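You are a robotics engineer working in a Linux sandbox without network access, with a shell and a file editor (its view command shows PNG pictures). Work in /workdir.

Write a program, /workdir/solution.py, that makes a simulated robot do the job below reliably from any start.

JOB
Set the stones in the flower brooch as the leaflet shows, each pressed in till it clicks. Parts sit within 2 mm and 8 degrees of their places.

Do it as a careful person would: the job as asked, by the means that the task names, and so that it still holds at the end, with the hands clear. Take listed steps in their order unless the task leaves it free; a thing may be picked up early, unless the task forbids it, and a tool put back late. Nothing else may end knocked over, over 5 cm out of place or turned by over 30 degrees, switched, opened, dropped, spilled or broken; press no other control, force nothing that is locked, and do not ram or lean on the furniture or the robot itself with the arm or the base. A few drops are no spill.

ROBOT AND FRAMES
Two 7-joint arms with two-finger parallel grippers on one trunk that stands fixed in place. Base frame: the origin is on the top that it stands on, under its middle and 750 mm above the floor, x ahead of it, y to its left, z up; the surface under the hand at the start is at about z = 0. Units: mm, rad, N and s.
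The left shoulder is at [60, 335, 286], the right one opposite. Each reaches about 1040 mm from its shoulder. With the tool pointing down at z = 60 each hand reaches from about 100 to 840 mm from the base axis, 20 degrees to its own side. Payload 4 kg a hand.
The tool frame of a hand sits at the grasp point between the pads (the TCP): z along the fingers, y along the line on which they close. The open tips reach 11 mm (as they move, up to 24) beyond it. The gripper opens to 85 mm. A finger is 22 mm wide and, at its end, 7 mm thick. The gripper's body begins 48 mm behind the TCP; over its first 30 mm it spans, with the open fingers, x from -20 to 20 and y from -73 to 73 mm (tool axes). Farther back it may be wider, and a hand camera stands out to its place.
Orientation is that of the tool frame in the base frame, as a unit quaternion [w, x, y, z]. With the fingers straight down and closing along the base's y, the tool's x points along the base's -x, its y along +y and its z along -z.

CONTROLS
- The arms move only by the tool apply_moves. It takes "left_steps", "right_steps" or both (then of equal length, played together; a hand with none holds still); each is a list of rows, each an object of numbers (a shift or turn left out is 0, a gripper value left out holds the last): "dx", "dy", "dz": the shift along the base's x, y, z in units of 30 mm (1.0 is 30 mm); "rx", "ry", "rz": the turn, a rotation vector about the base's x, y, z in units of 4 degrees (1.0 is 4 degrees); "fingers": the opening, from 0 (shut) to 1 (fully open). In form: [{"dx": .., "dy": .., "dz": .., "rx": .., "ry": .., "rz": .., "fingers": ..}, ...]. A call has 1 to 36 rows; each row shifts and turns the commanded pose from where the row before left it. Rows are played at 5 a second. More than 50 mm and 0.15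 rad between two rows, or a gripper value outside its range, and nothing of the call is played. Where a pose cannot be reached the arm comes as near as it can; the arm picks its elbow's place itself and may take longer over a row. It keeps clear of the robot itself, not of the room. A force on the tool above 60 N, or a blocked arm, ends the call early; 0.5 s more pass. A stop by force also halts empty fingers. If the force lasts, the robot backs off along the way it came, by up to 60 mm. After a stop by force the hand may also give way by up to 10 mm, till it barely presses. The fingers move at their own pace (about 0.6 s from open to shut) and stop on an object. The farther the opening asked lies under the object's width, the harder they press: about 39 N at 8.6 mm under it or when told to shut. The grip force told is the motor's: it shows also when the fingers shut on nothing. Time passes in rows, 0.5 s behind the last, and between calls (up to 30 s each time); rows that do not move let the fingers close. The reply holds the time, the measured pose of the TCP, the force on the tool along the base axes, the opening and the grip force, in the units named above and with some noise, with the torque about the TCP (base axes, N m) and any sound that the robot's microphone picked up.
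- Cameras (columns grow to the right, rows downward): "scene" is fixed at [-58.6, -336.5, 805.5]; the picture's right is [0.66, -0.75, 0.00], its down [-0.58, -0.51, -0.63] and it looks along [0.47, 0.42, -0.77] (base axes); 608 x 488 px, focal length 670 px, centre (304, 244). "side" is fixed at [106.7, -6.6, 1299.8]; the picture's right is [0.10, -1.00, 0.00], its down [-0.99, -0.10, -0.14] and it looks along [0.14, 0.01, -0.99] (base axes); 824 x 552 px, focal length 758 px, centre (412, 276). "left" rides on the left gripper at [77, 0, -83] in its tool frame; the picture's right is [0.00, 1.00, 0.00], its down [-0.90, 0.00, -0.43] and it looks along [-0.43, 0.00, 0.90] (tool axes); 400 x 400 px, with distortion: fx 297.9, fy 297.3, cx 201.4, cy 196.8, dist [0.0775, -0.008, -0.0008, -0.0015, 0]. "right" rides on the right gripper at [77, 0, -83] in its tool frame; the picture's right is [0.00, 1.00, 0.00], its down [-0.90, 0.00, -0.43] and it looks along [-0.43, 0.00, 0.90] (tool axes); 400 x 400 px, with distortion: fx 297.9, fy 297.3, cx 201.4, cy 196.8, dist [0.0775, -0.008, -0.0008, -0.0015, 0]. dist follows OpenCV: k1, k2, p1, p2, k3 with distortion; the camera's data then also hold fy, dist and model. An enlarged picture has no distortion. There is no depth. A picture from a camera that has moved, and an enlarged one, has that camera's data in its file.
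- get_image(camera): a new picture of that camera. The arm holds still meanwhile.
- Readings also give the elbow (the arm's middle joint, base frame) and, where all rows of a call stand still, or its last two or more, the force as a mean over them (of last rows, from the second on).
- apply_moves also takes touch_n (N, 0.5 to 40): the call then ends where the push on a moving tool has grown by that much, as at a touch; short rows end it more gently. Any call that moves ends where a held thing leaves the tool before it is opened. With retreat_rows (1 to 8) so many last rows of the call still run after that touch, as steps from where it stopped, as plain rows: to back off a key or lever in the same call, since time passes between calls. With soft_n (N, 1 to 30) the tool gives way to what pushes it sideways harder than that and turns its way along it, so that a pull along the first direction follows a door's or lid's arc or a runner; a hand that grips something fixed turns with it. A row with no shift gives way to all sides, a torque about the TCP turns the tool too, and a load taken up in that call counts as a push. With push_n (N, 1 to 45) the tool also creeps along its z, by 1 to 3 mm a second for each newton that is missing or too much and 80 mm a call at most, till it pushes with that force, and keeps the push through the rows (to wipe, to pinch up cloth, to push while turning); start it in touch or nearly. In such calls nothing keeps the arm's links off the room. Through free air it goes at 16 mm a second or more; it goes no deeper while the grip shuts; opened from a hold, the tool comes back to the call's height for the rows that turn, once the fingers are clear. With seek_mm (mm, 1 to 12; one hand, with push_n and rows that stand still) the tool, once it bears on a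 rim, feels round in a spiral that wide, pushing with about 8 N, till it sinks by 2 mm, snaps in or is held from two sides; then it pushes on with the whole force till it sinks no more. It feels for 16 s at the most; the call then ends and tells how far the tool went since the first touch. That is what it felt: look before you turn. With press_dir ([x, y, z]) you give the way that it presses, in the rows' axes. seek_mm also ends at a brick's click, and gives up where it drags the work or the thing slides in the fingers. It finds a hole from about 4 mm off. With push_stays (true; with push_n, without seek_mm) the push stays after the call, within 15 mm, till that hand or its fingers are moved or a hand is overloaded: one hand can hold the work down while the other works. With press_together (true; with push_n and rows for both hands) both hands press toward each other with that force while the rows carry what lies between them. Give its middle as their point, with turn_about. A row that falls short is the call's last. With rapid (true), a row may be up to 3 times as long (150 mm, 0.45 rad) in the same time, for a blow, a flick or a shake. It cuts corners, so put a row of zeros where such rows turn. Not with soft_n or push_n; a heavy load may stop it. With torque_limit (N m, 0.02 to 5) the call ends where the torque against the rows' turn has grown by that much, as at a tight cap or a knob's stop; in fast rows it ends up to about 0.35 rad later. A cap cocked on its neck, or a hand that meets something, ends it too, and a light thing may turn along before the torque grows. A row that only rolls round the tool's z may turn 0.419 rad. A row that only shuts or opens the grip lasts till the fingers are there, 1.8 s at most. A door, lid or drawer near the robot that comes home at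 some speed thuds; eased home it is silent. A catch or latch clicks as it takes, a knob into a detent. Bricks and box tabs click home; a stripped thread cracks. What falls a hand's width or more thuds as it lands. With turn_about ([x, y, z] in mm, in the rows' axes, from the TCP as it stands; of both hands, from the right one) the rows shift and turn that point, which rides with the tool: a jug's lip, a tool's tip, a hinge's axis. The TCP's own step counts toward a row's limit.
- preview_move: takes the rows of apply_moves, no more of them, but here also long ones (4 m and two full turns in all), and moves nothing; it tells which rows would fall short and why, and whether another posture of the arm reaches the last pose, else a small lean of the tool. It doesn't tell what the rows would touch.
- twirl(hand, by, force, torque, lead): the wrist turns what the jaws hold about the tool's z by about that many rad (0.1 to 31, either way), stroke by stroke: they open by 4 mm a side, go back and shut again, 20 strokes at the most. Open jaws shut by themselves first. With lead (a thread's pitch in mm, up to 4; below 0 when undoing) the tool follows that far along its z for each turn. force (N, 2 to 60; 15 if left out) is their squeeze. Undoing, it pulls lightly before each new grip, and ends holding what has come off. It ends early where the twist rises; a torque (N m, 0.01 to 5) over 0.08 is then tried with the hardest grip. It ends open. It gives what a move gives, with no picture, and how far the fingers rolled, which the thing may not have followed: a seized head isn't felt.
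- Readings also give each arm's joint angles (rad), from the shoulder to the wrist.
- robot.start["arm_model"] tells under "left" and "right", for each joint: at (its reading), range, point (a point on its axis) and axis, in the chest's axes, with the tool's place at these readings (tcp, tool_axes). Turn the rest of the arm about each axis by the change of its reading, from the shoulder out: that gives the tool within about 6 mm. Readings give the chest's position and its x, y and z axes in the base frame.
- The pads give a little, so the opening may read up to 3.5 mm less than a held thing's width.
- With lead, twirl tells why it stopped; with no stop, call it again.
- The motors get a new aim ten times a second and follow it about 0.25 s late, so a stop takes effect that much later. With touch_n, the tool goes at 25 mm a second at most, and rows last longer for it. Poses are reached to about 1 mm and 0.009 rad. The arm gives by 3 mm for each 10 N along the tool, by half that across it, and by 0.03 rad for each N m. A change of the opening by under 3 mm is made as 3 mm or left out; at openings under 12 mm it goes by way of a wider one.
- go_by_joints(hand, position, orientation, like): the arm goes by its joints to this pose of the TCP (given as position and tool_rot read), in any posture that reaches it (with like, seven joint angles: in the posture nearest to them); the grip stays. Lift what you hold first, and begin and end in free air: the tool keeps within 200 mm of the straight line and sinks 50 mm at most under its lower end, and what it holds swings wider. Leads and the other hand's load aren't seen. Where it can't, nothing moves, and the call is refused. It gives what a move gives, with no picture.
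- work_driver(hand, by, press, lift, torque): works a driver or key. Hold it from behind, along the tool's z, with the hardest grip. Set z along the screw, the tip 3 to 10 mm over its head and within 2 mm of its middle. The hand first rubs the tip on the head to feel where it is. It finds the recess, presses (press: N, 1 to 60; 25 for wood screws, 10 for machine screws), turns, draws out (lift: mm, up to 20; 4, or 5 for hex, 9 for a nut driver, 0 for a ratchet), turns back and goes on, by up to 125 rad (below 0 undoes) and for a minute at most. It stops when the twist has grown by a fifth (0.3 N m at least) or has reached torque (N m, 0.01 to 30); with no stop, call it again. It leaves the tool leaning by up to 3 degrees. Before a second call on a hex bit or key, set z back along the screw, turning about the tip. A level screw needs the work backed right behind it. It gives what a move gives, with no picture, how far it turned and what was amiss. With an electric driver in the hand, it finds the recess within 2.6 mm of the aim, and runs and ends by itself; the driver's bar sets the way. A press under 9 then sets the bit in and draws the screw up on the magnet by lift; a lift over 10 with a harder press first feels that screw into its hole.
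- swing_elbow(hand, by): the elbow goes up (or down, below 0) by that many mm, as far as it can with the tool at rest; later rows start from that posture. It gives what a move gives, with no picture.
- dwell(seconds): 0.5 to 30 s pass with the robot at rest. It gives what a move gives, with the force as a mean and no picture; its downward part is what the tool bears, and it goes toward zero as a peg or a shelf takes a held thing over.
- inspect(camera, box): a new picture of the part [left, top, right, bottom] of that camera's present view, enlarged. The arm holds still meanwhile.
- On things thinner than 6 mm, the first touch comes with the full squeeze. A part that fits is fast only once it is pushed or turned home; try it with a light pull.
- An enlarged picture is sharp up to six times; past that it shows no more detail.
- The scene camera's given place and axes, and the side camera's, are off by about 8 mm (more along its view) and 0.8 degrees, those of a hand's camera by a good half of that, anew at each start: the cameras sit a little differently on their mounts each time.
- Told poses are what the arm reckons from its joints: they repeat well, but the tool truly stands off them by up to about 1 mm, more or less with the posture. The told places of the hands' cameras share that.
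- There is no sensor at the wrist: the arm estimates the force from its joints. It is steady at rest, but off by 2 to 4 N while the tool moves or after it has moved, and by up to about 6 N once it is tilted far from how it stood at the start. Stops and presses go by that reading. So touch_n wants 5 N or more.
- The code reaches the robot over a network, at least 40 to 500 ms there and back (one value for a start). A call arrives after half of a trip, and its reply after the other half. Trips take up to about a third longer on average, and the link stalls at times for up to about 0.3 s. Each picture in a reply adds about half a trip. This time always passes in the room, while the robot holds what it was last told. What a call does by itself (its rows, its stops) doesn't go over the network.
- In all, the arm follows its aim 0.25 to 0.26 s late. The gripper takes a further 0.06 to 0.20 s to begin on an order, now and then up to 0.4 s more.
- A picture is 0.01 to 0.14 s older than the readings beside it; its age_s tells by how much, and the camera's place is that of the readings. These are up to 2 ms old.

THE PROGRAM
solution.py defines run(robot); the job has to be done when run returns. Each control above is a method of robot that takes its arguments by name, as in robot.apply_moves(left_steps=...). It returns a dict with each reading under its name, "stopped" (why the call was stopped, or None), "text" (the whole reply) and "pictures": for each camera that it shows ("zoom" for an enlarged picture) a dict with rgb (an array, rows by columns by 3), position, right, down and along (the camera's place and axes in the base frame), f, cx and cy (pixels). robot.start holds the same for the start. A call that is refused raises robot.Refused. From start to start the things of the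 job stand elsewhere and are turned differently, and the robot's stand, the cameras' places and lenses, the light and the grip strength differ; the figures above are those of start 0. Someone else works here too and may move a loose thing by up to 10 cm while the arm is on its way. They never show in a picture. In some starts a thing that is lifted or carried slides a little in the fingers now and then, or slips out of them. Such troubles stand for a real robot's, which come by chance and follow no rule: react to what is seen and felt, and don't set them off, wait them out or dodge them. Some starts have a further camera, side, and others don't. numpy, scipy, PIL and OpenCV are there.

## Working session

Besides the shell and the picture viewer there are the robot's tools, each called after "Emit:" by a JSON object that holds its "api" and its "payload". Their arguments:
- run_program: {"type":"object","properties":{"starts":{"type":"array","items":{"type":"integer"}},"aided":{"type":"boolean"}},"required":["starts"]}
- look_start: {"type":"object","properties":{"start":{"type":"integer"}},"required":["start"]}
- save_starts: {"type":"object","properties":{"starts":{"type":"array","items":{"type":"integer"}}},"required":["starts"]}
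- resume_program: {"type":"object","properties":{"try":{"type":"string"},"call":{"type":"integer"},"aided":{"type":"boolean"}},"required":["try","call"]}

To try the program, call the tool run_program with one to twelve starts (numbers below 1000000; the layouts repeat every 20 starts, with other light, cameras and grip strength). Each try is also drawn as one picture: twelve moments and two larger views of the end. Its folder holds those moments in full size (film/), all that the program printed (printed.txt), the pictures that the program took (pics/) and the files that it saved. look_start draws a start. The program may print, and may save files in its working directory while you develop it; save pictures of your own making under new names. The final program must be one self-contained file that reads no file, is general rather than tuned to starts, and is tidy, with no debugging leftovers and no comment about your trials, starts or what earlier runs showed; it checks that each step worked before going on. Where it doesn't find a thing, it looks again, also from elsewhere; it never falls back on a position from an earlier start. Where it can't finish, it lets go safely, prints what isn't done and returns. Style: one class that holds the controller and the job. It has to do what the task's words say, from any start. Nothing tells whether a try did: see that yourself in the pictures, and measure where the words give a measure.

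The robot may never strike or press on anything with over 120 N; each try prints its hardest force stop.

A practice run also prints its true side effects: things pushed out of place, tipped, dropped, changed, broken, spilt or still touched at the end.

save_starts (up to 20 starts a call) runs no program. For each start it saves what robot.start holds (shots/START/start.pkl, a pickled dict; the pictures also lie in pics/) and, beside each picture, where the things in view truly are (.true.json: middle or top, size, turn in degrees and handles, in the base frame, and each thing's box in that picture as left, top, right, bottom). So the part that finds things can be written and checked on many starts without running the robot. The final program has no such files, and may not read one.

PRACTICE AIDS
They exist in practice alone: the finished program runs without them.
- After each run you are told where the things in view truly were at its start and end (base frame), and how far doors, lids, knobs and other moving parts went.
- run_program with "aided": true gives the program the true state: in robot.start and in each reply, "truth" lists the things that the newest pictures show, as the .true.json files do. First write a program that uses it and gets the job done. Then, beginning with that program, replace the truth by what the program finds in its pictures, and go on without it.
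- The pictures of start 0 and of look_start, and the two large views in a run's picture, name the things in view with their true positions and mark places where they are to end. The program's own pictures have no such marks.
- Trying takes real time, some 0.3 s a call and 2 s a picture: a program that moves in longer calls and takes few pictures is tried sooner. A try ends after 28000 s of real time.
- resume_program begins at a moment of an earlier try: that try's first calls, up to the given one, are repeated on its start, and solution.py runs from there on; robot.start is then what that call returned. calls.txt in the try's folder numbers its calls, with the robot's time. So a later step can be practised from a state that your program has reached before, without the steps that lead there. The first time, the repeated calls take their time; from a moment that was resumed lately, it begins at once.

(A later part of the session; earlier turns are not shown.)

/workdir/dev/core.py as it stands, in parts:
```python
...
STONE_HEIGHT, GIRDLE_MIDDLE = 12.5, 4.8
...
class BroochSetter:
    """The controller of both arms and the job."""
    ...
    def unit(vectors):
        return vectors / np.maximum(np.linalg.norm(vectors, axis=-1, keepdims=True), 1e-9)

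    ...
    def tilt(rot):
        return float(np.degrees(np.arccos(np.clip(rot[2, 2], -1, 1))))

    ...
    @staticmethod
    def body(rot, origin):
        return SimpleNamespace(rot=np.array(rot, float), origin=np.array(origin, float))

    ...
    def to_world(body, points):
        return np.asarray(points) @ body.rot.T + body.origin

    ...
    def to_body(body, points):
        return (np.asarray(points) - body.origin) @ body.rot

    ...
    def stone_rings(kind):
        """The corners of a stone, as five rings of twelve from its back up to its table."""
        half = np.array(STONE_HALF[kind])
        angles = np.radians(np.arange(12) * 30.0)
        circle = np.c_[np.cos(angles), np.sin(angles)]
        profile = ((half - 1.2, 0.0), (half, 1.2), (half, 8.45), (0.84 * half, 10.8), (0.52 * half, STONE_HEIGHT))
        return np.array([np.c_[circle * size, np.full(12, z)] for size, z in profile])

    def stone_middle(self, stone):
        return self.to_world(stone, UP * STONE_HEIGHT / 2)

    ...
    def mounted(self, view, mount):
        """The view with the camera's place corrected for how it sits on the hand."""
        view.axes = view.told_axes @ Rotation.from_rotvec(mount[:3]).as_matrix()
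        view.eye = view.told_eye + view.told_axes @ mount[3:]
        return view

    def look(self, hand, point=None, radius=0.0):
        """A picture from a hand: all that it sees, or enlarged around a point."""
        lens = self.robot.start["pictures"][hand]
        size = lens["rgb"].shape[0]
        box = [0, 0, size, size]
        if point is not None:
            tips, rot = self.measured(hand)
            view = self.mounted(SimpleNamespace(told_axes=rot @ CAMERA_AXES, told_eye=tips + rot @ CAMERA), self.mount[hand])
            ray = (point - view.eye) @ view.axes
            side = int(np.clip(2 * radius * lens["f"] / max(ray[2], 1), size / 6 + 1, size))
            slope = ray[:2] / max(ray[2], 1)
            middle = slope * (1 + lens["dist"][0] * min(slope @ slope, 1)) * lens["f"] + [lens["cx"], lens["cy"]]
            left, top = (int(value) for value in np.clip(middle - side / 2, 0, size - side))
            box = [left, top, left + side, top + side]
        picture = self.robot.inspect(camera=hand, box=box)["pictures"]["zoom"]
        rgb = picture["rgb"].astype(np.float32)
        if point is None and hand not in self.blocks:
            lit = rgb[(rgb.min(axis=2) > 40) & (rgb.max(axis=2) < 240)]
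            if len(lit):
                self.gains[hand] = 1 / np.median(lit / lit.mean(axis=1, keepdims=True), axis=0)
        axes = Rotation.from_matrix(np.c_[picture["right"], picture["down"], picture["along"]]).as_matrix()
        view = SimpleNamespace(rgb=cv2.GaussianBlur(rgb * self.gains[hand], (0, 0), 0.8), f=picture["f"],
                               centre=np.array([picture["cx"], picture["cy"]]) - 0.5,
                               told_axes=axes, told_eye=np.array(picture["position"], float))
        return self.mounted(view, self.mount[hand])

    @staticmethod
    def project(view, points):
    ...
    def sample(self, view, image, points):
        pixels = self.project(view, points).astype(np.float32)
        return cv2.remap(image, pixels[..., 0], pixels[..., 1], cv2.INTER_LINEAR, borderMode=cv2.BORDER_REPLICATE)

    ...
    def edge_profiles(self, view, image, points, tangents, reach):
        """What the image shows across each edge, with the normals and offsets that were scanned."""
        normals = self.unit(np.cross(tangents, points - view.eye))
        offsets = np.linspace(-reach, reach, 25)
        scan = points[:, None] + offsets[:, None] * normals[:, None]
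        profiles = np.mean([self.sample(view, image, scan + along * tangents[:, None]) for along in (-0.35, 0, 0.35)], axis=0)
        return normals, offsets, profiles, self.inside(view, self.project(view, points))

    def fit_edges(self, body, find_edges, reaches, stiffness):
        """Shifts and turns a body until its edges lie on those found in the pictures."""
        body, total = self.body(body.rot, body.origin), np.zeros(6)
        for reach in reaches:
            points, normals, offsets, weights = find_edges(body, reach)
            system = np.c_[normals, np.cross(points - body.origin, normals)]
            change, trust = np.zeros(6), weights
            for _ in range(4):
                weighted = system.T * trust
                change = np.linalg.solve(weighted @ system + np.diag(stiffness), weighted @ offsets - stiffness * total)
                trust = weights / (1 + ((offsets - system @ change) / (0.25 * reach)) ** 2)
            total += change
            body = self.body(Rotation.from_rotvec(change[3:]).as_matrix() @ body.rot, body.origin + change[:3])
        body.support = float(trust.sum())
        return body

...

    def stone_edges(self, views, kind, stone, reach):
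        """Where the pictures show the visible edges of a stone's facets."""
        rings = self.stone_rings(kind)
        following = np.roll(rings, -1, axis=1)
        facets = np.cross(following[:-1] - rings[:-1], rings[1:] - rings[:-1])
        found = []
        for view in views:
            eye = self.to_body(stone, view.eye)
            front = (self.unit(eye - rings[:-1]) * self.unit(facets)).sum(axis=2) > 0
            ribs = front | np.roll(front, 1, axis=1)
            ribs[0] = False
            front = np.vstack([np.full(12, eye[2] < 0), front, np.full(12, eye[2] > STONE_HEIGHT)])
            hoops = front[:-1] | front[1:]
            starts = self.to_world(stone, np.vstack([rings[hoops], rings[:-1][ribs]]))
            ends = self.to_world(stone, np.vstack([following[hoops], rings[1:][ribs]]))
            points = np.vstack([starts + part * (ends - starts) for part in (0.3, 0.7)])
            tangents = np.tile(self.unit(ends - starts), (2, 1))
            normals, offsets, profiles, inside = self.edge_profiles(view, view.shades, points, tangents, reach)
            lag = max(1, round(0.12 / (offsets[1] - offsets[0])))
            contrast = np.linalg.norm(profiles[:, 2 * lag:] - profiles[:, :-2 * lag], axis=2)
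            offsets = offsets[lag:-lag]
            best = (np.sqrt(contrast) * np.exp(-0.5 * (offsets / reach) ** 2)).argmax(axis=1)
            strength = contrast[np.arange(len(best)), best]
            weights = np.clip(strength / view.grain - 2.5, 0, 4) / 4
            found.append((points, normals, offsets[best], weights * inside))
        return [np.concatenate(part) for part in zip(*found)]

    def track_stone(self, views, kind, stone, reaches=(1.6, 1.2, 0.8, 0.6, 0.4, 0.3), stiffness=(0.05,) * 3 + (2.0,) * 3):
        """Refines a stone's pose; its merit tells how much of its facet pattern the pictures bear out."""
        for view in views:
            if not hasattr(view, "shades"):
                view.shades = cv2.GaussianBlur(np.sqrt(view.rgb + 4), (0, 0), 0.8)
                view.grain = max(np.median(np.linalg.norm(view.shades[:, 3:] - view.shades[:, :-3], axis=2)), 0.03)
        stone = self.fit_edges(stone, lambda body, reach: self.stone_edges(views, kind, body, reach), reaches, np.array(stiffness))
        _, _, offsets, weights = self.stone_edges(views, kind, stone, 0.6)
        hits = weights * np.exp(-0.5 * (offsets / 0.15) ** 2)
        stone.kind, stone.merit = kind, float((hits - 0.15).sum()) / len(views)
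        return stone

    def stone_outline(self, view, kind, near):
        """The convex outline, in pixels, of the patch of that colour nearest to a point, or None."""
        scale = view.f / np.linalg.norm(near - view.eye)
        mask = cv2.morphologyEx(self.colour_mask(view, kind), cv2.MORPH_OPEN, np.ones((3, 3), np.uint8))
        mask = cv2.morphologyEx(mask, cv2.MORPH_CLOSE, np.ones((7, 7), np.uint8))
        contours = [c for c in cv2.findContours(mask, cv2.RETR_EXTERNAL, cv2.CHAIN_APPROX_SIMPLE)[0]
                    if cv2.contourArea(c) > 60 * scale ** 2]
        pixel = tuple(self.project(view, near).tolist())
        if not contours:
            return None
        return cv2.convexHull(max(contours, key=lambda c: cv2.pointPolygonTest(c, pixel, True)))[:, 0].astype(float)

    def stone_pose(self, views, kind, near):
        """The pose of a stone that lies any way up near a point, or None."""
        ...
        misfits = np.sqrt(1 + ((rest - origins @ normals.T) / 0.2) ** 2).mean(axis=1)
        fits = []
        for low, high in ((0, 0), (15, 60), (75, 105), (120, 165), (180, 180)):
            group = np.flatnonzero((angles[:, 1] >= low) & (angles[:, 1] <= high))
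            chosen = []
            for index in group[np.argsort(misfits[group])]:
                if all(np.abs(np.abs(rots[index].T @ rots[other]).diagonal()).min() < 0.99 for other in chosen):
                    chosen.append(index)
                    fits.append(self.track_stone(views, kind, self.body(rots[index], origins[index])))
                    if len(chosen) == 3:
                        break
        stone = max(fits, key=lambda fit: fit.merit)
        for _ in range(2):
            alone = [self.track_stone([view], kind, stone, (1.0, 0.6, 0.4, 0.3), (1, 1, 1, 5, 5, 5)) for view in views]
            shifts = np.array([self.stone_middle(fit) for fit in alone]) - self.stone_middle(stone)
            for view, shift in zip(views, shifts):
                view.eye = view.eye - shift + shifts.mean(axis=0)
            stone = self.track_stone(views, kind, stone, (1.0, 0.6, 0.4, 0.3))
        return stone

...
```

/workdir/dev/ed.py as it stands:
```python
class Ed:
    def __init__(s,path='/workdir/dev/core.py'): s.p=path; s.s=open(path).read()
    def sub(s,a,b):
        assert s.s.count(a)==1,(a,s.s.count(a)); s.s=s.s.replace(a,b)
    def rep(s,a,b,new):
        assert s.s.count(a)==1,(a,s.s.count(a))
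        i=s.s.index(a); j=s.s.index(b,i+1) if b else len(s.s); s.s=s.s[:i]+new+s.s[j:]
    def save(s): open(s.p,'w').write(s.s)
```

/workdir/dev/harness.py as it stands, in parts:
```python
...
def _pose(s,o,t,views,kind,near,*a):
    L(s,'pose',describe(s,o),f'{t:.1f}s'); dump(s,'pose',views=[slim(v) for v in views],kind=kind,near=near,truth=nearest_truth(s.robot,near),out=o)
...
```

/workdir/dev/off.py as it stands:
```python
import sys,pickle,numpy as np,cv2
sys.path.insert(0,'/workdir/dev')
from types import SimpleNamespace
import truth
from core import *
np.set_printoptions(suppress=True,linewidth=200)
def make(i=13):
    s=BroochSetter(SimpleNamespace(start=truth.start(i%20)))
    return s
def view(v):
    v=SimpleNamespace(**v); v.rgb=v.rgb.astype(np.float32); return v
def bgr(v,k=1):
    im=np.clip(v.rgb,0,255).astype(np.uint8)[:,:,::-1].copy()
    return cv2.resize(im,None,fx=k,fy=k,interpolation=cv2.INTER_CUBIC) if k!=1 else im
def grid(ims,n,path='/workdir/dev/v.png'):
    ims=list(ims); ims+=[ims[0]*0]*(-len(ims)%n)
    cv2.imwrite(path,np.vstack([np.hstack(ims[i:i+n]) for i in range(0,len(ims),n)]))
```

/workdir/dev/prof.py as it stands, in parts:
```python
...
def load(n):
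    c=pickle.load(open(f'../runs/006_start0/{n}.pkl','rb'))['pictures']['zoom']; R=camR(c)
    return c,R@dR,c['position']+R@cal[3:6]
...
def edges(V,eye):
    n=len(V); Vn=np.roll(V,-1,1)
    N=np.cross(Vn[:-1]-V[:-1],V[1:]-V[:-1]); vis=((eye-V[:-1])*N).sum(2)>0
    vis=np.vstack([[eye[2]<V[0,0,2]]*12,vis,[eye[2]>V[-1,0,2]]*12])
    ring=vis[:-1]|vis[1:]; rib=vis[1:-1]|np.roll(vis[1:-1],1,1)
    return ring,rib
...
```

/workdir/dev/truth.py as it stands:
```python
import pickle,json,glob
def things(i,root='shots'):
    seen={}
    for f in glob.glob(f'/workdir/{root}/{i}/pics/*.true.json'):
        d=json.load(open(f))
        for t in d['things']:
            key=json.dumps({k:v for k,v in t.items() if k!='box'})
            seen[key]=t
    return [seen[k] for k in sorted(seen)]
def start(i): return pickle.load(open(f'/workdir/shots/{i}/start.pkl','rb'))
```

```bash
cd /workdir; tail -42 runs/010_start9/log.txt | cut -c1-200 | grep -v survey; grep -A14 'try 5 purple False' runs/010_start1/log.txt | cut -c1-200 | grep -v feel
```

```text
[549]      feel 6.0 left 3.8 off [-0.12 -0.06  3.82] z 36.9 [-1.4, -0.2, 3.6]
[552]    cup shift [-0.02  0.41 -0.01] purple mid [331.7  37.1  39.9] tilt 3 yaw 110 low 33.2 merit 15 | truth [[332.0, 37.0, 39.0], 1.0, 0]
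[555]      feel 8.0 left 0.0 off [ 0.33 -0.09 -0.05] z 48.6 [-0.5, -0.3, 1.2]
[556]      apply_moves ['heard: snap']
[556]      feel 24.0 left 17.7 off [ 0.73 -0.29 17.65] z 44.3 [-0.1, -0.9, 3.3]
[558] == try 5 purple True filled t=1038
[565] pose amber mid [290.1 166.1  19.1] tilt 0 yaw -168 low 12.8 merit 77 | truth [[291.0, 166.0, 18.0], 12.0, 0] 0.2s
[566]   plan ('right', [290.0, 166.1, 17.5, 12.3, 0.0], 32.0, 'SET', [306.4, 50.3, 42.5, 1.7, 0.0], 0.0) 0.1s
[569]    pre shift [ 0.27 -0.02  0.22] amber mid [290.3 166.1  18.7] tilt 0 yaw -168 low 12.4 merit 89 | truth [[291.0, 166.0, 18.0], 12.0, 0]
[570]      feel 8.0 left 0.0 off [-0.41 -0.79 -0.54] z 17.0 [1.3, -0.2, -0.1]
[572]   pick [-0.55  0.01  4.76] 22.0 17.5
[574]    frame True [2.29 0.77 0.05] [ 0.   -0.02  0.68] 75
[575]    grip shift [-0.63  0.56 -0.02] amber mid [305.8  50.3  86.7] tilt 1 yaw -179 low 80.2 merit 71 | truth [[307.0, 50.0, 86.0], 2.0, 0]
[577]      feel 8.0 left 0.0 off [0.16 0.21 0.02] z 45.3 [-0.6, -0.3, 1.3]
[578]      feel 6.0 left 5.8 off [0.16 0.51 5.72] z 41.0 [0.0, -0.3, 1.6]
[581]    cup shift [0.33 0.4  0.01] amber mid [306.4  51.4  41.6] tilt 1 yaw 91 low 35.1 merit 37 | truth [[307.0, 51.0, 42.0], 2.0, 0]
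[581]    cup shift [0.25 0.32 0.  ] amber mid [306.3  51.3  41.5] tilt 2 yaw 97 low 35.0 merit 13 | truth [[307.0, 51.0, 42.0], 2.0, 0]
[584]      feel 8.0 left 0.0 off [ 0.12 -0.26  0.1 ] z 50.4 [1.4, 2.6, 0.3]
[585]      apply_moves ['heard: snap']
[585]      feel 24.0 left 18.2 off [ 0.22  0.04 18.2 ] z 46.5 [1.0, 2.0, 2.1]
[587] == try 6 amber True filled t=1088
[595] pose green mid [213.5 -97.5  19.5] tilt 0 yaw -47 low 13.2 merit 81 | truth [[213.0, -96.0, 18.0], -47.0, 0] 0.2s
[596]   plan ('left', [213.5, -97.5, 16.6, 132.7, 0.0], 25.6, 'SET', [248.6, 29.5, 37.1, 90.7, 0.0], 0.0) 0.0s
[599]    pre shift [-0.52  0.16  0.31] green mid [213.  -97.4  18.9] tilt 1 yaw -47 low 12.5 merit 68 | truth [[213.0, -96.0, 18.0], -47.0, 0]
[600]      feel 8.0 left 0.0 off [ 0.23 -0.36 -0.14] z 16.5 [-0.8, 0.2, 0.6]
[602]   pick [-0.35 -0.05  4.16] 15.6 17.6
[604]    frame True [ 1.47  0.8  -0.03] [-0.01 -0.01  0.62] 58
[605]    grip shift [-0.51 -0.48 -0.01] green mid [248.   29.7  81.3] tilt 1 yaw -90 low 74.9 merit 68 | truth [[248.0, 31.0, 81.0], -90.0, 0]
[606]      apply_moves ['stopped in row 4 (left hand): the held thing left the tool; the commanded pose is now the measured one']
[606] MOVE FAILED left [250.1  27.7  49.   91.5   0. ] at [250.3  28.2  48.8  91.8   0.1] [0.709, 0.541, -0.403, 2.115, 0.393, 0.553, 0.143]
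[607]      feel 8.0 left 0.0 off [-0.33 -0.55 -0.13] z 42.9 [-0.6, -1.5, 1.9]
[608]      feel 6.0 left 9.7 off [ 0.07 -0.45  9.67] z 42.7 [-1.4, -1.0, 2.1]
[609]   INSERT FAILED 10.8
[612] == try 7 green False  t=1131
[616] EXAMINE FAILED green [221. -92.  19.] 0.0
[616] == try 7 green False  t=1135
[628] pose green mid [249.6  28.5  40.5] tilt 0 yaw -89 low 34.2 merit 72 | truth [[249.0, 30.0, 39.0], -89.0, 0] 0.2s
[631]      feel 8.0 left 0.0 off [-0.27 -0.06 -0.46] z 48.2 [-0.5, 0.2, 1.5]
[632]      apply_moves ['heard: snap']
[632]      feel 24.0 left 17.6 off [ 0.87 -0.76 17.54] z 44.2 [0.6, 0.3, 2.9]
[634] == try 7 green True filled t=1168
[220] == try 5 purple False  t=388
[222] MOVE FAILED right [ 433.5 -107.9  300.5  -10.    25. ] at [411.9 -97.3 300.1  -5.6  17.2] [0.084, 0.585, -0.738, 1.196, 0.173, 1.717, 2.271]
[222] TRAVEL FAILED right [ 433.5 -107.9  300.5  -10.    25. ] from [411.9 -97.3 300.1  -5.6  17.2]
[224] survey ('right', 0) amber[357 131] green[505  41] green[ 240 -106] green[502  34] purple[269 324]
[229] survey ('left', 0) amber[357 132] green[502  35] green[ 244 -107] green[502  34] purple[270 325]
[231]     preview: right hand would fall short: row 20 (row 20: the arm would meet the other arm; short by 26.0 mm and 0.0 rad; no clear posture reaches the last pose fr
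[232]     preview: right hand would fall short: row 21 (row 21: the arm would meet the other arm; short by 19.0 mm and 0.0 rad; no clear posture reaches the last pose fr
[233]     preview: right hand would fall short: row 20 (row 20: the arm would meet the other arm; short by 24.0 mm and 0.0 rad; no clear posture reaches the last pose fr
[234]     preview: right hand would fall short: row 20 (row 20: the arm would meet the other arm; short by 26.0 mm and 0.0 rad; no clear posture reaches the last pose fr
[235]     preview: right hand would fall short: row 21 (row 21: the arm would meet the other arm; short by 14.0 mm and 0.0 rad; no clear posture reaches the last pose fr
[242] pose purple mid [269.2 323.5   6.3] tilt 179 yaw 137 low -0.0 merit 41 | truth [[270.0, 324.0, 6.0], -43.0, 180] 0.2s
[243]   plan ('right', [263.9, 329.0, 9.4, -46.0, 52.0], 23.5, 'PUT', [219.4, 154.3, 18.8, -15.0, -38.0], 9.9) 0.4s
[246]    pre shift [-0.04 -0.08 -0.01] purple mid [269.2 323.5   6.3] tilt 179 yaw 137 low -0.0 merit 52 | truth [[270.0, 324.0, 6.0], -43.0, 180]
[249]   pick [-2.31  0.   -7.28] 18.1 16.7
```

View /workdir/runs/010_start9/film.png

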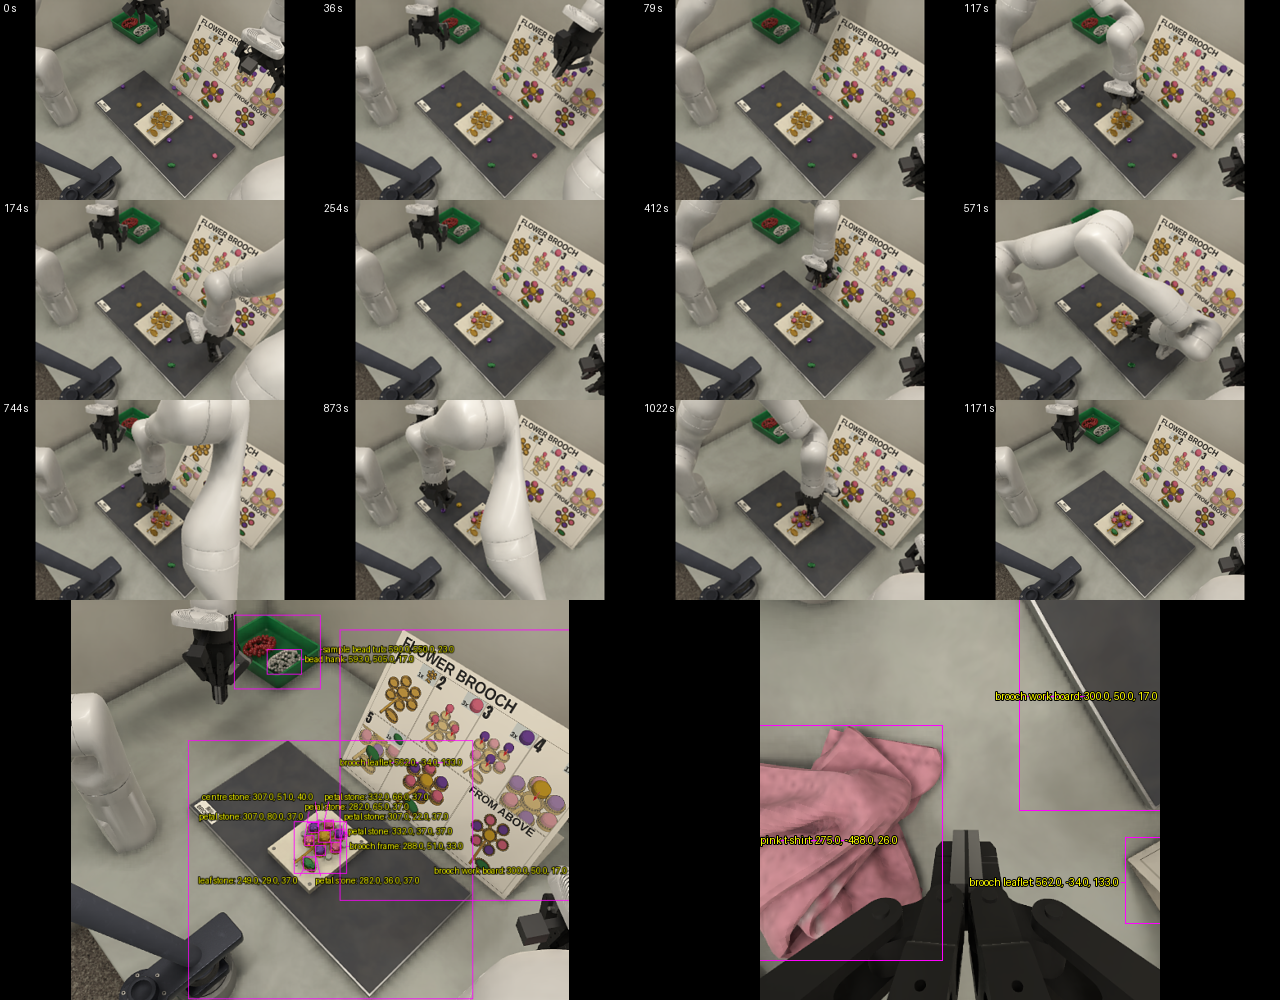

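```bash
cd /workdir/dev; python3 - <<'E'
from ed import Ed
e=Ed()
e.rep('    def stone_edges(self','    def stone_outline','''    def visible_edges(self, view, stone):
        """Points on the edges of a stone's facets that face the camera, and the edges' directions."""
        rings = self.stone_rings(stone.kind)
        following, eye = np.roll(rings, -1, axis=1), self.to_body(stone, view.eye)
        facets = np.cross(following[:-1] - rings[:-1], rings[1:] - rings[:-1])
        front = ((eye - rings[:-1]) * facets).sum(axis=2) > 0
        ribs = front | np.roll(front, 1, axis=1)
        ribs[0] = False
        front = np.vstack([np.full(12, eye[2] < 0), front, np.full(12, eye[2] > STONE_HEIGHT)])
        hoops = front[:-1] | front[1:]
        starts = self.to_world(stone, np.vstack([rings[hoops], rings[:-1][ribs]]))
        ends = self.to_world(stone, np.vstack([following[hoops], rings[1:][ribs]]))
        return np.vstack([starts + part * (ends - starts) for part in (0.3, 0.7)]), np.tile(self.unit(ends - starts), (2, 1))

    @staticmethod
    def edge_strength(view, steps):
        return np.clip(np.linalg.norm(steps, axis=-1) / view.grain - 2.5, 0, 4) / 4

    def stone_edges(self, views, stone, reach):
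        """Where the pictures show the visible edges of a stone's facets."""
        found = []
        for view in views:
            points, tangents = self.visible_edges(view, stone)
            normals, offsets, profiles, inside = self.edge_profiles(view, view.shades, points, tangents, reach)
            lag = max(1, round(0.12 / (offsets[1] - offsets[0])))
            steps, offsets = profiles[:, 2 * lag:] - profiles[:, :-2 * lag], offsets[lag:-lag]
            best = (np.linalg.norm(steps, axis=2) * np.exp(-(offsets / reach) ** 2)).argmax(axis=1)
            found.append((points, normals, offsets[best], self.edge_strength(view, steps[np.arange(len(best)), best]) * inside))
        return [np.concatenate(part) for part in zip(*found)]

    def shifted_onto_edges(self, view, stone, span):
        """The stone, shifted across the line of sight to where the picture has the most of its edges."""
        points, tangents = self.visible_edges(view, stone)
        normals = 0.2 * self.unit(np.cross(tangents, points - view.eye))
        sight, steps = self.unit(stone.origin - view.eye), np.arange(-span, span + 0.1, 0.25)
        across = self.unit(np.cross(view.axes[:, 1], sight))
        shifts = np.array(list(itertools.product(steps, steps))) @ [across, np.cross(sight, across)]
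        scan = points + shifts[:, None]
        steps = self.sample(view, view.shades, scan + normals) - self.sample(view, view.shades, scan - normals)
        return self.body(stone.rot, stone.origin + shifts[self.edge_strength(view, steps).sum(axis=1).argmax()], stone.kind)

    def track_stone(self, views, stone, reaches=(0.8, 0.6, 0.4, 0.3), stiffness=(0.05, 0.05, 0.05, 2, 2, 2)):
        """Refines a stone's pose, and notes how much of its facet pattern and of its crown the pictures bear out."""
        stone = self.fit_edges(stone, lambda body, reach: self.stone_edges(views, body, reach), reaches, np.array(stiffness))
        points, _, offsets, weights = self.stone_edges(views, stone, 0.6)
        hits = weights * np.exp(-0.5 * (offsets / 0.15) ** 2)
        on_crown = self.to_body(stone, points)[:, 2] > 10.9
        stone.merit, stone.crown = (hits - 0.25).sum() / len(views), hits[on_crown].sum() / max(on_crown.sum(), 1)
        return stone

''')
e.sub('''    def body(rot, origin):
        return SimpleNamespace(rot=np.array(rot, float), origin=np.array(origin, float))''','''    def body(rot, origin, kind=None):
        return SimpleNamespace(rot=np.array(rot, float), origin=np.array(origin, float), kind=kind)''')
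e.sub("body, total = self.body(body.rot, body.origin), np.zeros(6)","total = np.zeros(6)")
e.sub("@ body.rot, body.origin + change[:3])","@ body.rot, body.origin + change[:3], body.kind)")
e.sub("fits.append(self.track_stone(views, kind, self.body(rots[index], origins[index])))","fits.append(self.track_stone(views, self.body(rots[index], origins[index], kind), (1.6, 1.2, 0.8, 0.6, 0.4, 0.3)))")
e.sub("self.track_stone([view], kind, stone, (1.0, 0.6, 0.4, 0.3), (1, 1, 1, 5, 5, 5))","self.track_stone([view], self.shifted_onto_edges(view, stone, 1.0), stiffness=(1, 1, 1, 5, 5, 5))")
e.sub("stone = self.track_stone(views, kind, stone, (1.0, 0.6, 0.4, 0.3))","stone = self.track_stone(views, stone)")
e.sub('''        return self.mounted(view, self.mount[hand])

''','''        view.shades = cv2.GaussianBlur(np.sqrt(view.rgb + 4), (0, 0), 0.8)
        view.grain = max(np.median(np.linalg.norm(view.shades[:, 3:] - view.shades[:, :-3], axis=2)), 0.03)
        return self.mounted(view, self.mount[hand])

''')
e.save()
o=Ed('off.py')
o.sub("v.rgb=v.rgb.astype(np.float32); return v","""v.rgb=v.rgb.astype(np.float32)
    v.shades = cv2.GaussianBlur(np.sqrt(v.rgb + 4), (0, 0), 0.8)
    v.grain = max(np.median(np.linalg.norm(v.shades[:, 3:] - v.shades[:, :-3], axis=2)), 0.03)
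    return v""")
o.save()
E
cat > t_pose.py <<'E'
from off import *
import glob,time
s=make(0)
orig=BroochSetter.track_stone; FITS=[]
def tr(self,views,*a,**k):
    o=orig(self,views,*a,**k)
    if len(views)>1: FITS.append(o)
    return o
BroochSetter.track_stone=tr
for pat in sys.argv[1:]:
  for f in sorted(glob.glob(pat+'/d*_pose.pkl')):
    d=pickle.load(open(f,'rb')); views=[view(v) for v in d['views']]; FITS.clear(); s.block=d['block']; s.frame=d['frame']
    for c,fl in zip(s.cups,d['filled']): c.filled=fl
    st=s.stone_pose(views,d['kind'],d['near']); T=d['truth']
    if st is None: print(f[-22:],'None',T); continue
    wrong=[x for x in FITS if x.rot[:,2]@st.rot[:,2]<0.9]; w=max(wrong,key=lambda x:x.merit)
    bad=T and abs(s.tilt(st.rot)-T[2])>4
    if bad or st.merit<30 or w.merit>0.5*st.merit or (s.tilt(st.rot)<30 and st.crown<0.5):
        print(f.split('start')[1][:-9],d['hand'][0],d['kind'],'merit',round(st.merit),'crown',round(st.crown,2),'tilt',round(s.tilt(st.rot)),'true',T and T[2],'| rival',round(w.merit),round(w.crown,2),round(s.tilt(w.rot)),'grain',round(float(views[0].grain),3),'BAD' if bad else '')
E
python3 t_pose.py '../runs/010_*'
cat > t_track.py <<'E'
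from off import *
import glob
s=make(0)
for tag in sys.argv[2:]:
  print(tag); out=[]
  for f in sorted(glob.glob(sys.argv[1]+f'/d*_{tag}.pkl')):
    d=pickle.load(open(f,'rb')); v=view(d['views'][0]); st=d['start']; st.kind=d['kind']
    a=s.track_stone([v],s.shifted_onto_edges(v,st,4 if tag=='pre' else 2.5),stiffness=(1,1,1,300,300,300) if tag=='pre' else (1,1,1,60,60,60))
    T=d['truth']
    out.append(f"{f.split('start')[1].split('_')[0]}:{a.merit:.0f}/{a.crown:.2f}/t{s.tilt(a.rot):.0f}({T[2]})/{np.linalg.norm(s.stone_middle(a)-s.stone_middle(st)):.1f}")
  print('  '.join(out))
E
python3 t_track.py '../runs/010_*' pre grip cup
```

```text
1/d0242 r purple merit 35 crown 0.0 tilt 179 true 180 | rival 23 0.03 0 grain 0.072 
9/d0090 l pink merit 37 crown 0.0 tilt 180 true 180 | rival 33 0.15 0 grain 0.069 
9/d0135 l pink merit 39 crown 0.0 tilt 180 true 180 | rival 33 0.16 1 grain 0.068 
9/d0149 l pink merit 41 crown 0.0 tilt 180 true 180 | rival 28 0.16 3 grain 0.07 
9/d0162 l pink merit 41 crown 0.0 tilt 180 true 180 | rival 36 0.15 1 grain 0.068 
9/d0185 l pink merit 41 crown 0.0 tilt 180 true 180 | rival 33 0.11 1 grain 0.068 
9/d0208 l pink merit 40 crown 0.0 tilt 180 true 180 | rival 33 0.12 0 grain 0.066 
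9/d0241 l pink merit 34 crown 0.0 tilt 179 true 180 | rival 24 0.06 3 grain 0.109 
9/d0284 l pink merit 35 crown 0.0 tilt 179 true 180 | rival 21 0.05 1 grain 0.115 
9/d0297 l pink merit 32 crown 0.0 tilt 179 true 180 | rival 23 0.06 3 grain 0.112 
9/d0426 r purple merit 42 crown 0.0 tilt 171 true 171 | rival 31 0.03 8 grain 0.073 
pre
0/d0063:71/0.71/t0(0)/0.2  0/d0093:61/0.65/t0(0)/0.2  0/d0111:55/0.53/t0(0)/0.2  0/d0143:68/0.68/t0(0)/0.2  0/d0173:68/0.62/t0(0)/0.1  0/d0204:59/0.60/t0(0)/0.3  0/d0233:56/0.55/t0(0)/0.1  0/d0262:68/0.81/t0(0)/0.3  0/d0291:73/0.87/t0(0)/0.3  0/d0309:59/0.66/t0(0)/0.2  1/d0064:73/0.77/t0(0)/0.4  1/d0093:80/0.80/t0(0)/0.1  1/d0123:70/0.76/t0(0)/0.3  1/d0154:69/0.68/t0(0)/0.2  1/d0189:72/0.71/t0(0)/0.1  1/d0246:43/0.00/t179(180)/0.1  1/d0264:69/0.62/t90(90)/0.1  1/d0282:67/0.64/t0(0)/0.4  1/d0313:76/0.74/t0(0)/0.2  1/d0342:80/0.86/t0(0)/0.3  13/d0063:72/0.76/t0(0)/0.6  13/d0085:69/0.62/t0(0)/0.5  13/d0120:71/0.67/t0(0)/0.3  9/d0063:72/0.82/t0(0)/0.5  9/d0097:23/0.00/t180(180)/2.1  9/d0108:81/0.90/t0(0)/0.2  9/d0142:45/0.00/t180(180)/3.1  9/d0155:24/0.00/t180(180)/2.4  9/d0167:41/0.00/t180(180)/3.4  9/d0190:44/0.00/t180(180)/3.3  9/d0212:24/0.02/t1(180)/1.4  9/d0255:30/0.00/t3(180)/0.2  9/d0288:33/0.35/t179(180)/0.3  9/d0301:30/0.33/t180(180)/0.3  9/d0314:31/0.00/t179(180)/0.5  9/d0329:9/0.00/t152(136)/1.1  9/d0348:69/0.61/t90(90)/0.6  9/d0366:72/0.79/t0(0)/0.2  9/d0398:71/0.82/t0(0)/0.3  9/d0430:43/0.00/t171(171)/0.5  9/d0448:65/0.51/t90(90)/0.3  9/d0466:69/0.76/t0(0)/0.5  9/d0540:55/0.68/t0(0)/1.4  9/d0569:74/0.73/t0(0)/0.4  9/d0599:58/0.61/t0(0)/0.8
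grip
0/d0069:71/0.79/t0(0)/1.1  0/d0117:58/0.65/t0(0)/0.7  0/d0149:57/0.63/t0(0)/0.9  0/d0179:54/0.60/t0(0)/0.9  0/d0210:57/0.66/t0(0)/0.8  0/d0239:46/0.62/t0(0)/0.3  0/d0268:50/0.64/t0(0)/0.5  0/d0315:43/0.45/t0(0)/0.8  1/d0070:73/0.77/t0(0)/1.0  1/d0099:69/0.81/t0(0)/0.8  1/d0129:66/0.67/t1(0)/0.8  1/d0160:47/0.59/t0(0)/1.0  1/d0195:59/0.73/t0(0)/1.0  1/d0288:49/0.65/t0(0)/0.6  1/d0319:58/0.67/t0(0)/1.4  1/d0348:57/0.61/t0(0)/1.1  13/d0069:59/0.72/t0(0)/1.9  13/d0091:54/0.67/t0(0)/0.9  13/d0126:63/0.68/t0(0)/0.5  9/d0069:71/0.77/t0(0)/1.0  9/d0114:57/0.74/t1(1)/0.3  9/d0218:27/0.06/t1(180)/1.5  9/d0261:23/0.04/t4(180)/1.1  9/d0372:70/0.71/t0(0)/1.1  9/d0404:45/0.61/t0(0)/0.9  9/d0472:63/0.63/t0(1)/1.5  9/d0546:46/0.65/t1(0)/2.0  9/d0575:64/0.73/t1(0)/0.9  9/d0605:56/0.54/t0(0)/0.8
cup
0/d0075:23/0.27/t0(0)/0.7  0/d0123:16/0.18/t0(0)/0.9  0/d0155:28/0.40/t1(0)/1.1  0/d0185:30/0.46/t0(0)/0.5  0/d0216:11/0.08/t0(0)/0.3  0/d0245:10/0.10/t0(0)/0.5  0/d0274:14/0.41/t1(0)/0.6  0/d0321:62/0.74/t0(0)/0.2  1/d0076:25/0.25/t0(0)/0.4  1/d0105:16/0.17/t0(0)/0.7  1/d0135:28/0.46/t0(0)/0.3  1/d0166:35/0.47/t0(0)/0.9  1/d0201:63/0.58/t0(0)/1.5  1/d0294:16/0.21/t1(0)/1.0  1/d0325:1/0.09/t1(0)/0.8  1/d0354:64/0.70/t0(0)/0.9  13/d0097:11/0.11/t1(0)/0.9  13/d0132:21/0.16/t1(0)/0.7  9/d0075:26/0.32/t0(0)/0.4  9/d0120:21/0.28/t0(0)/0.4  9/d0224:9/0.00/t1(180)/0.4  9/d0267:9/0.00/t1(180)/0.6  9/d0378:29/0.46/t0(0)/0.1  9/d0410:30/0.47/t0(0)/0.5  9/d0478:11/0.12/t0(0)/0.3  9/d0552:12/0.13/t0(0)/1.8  9/d0581:-3/0.15/t1(0)/0.5
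```

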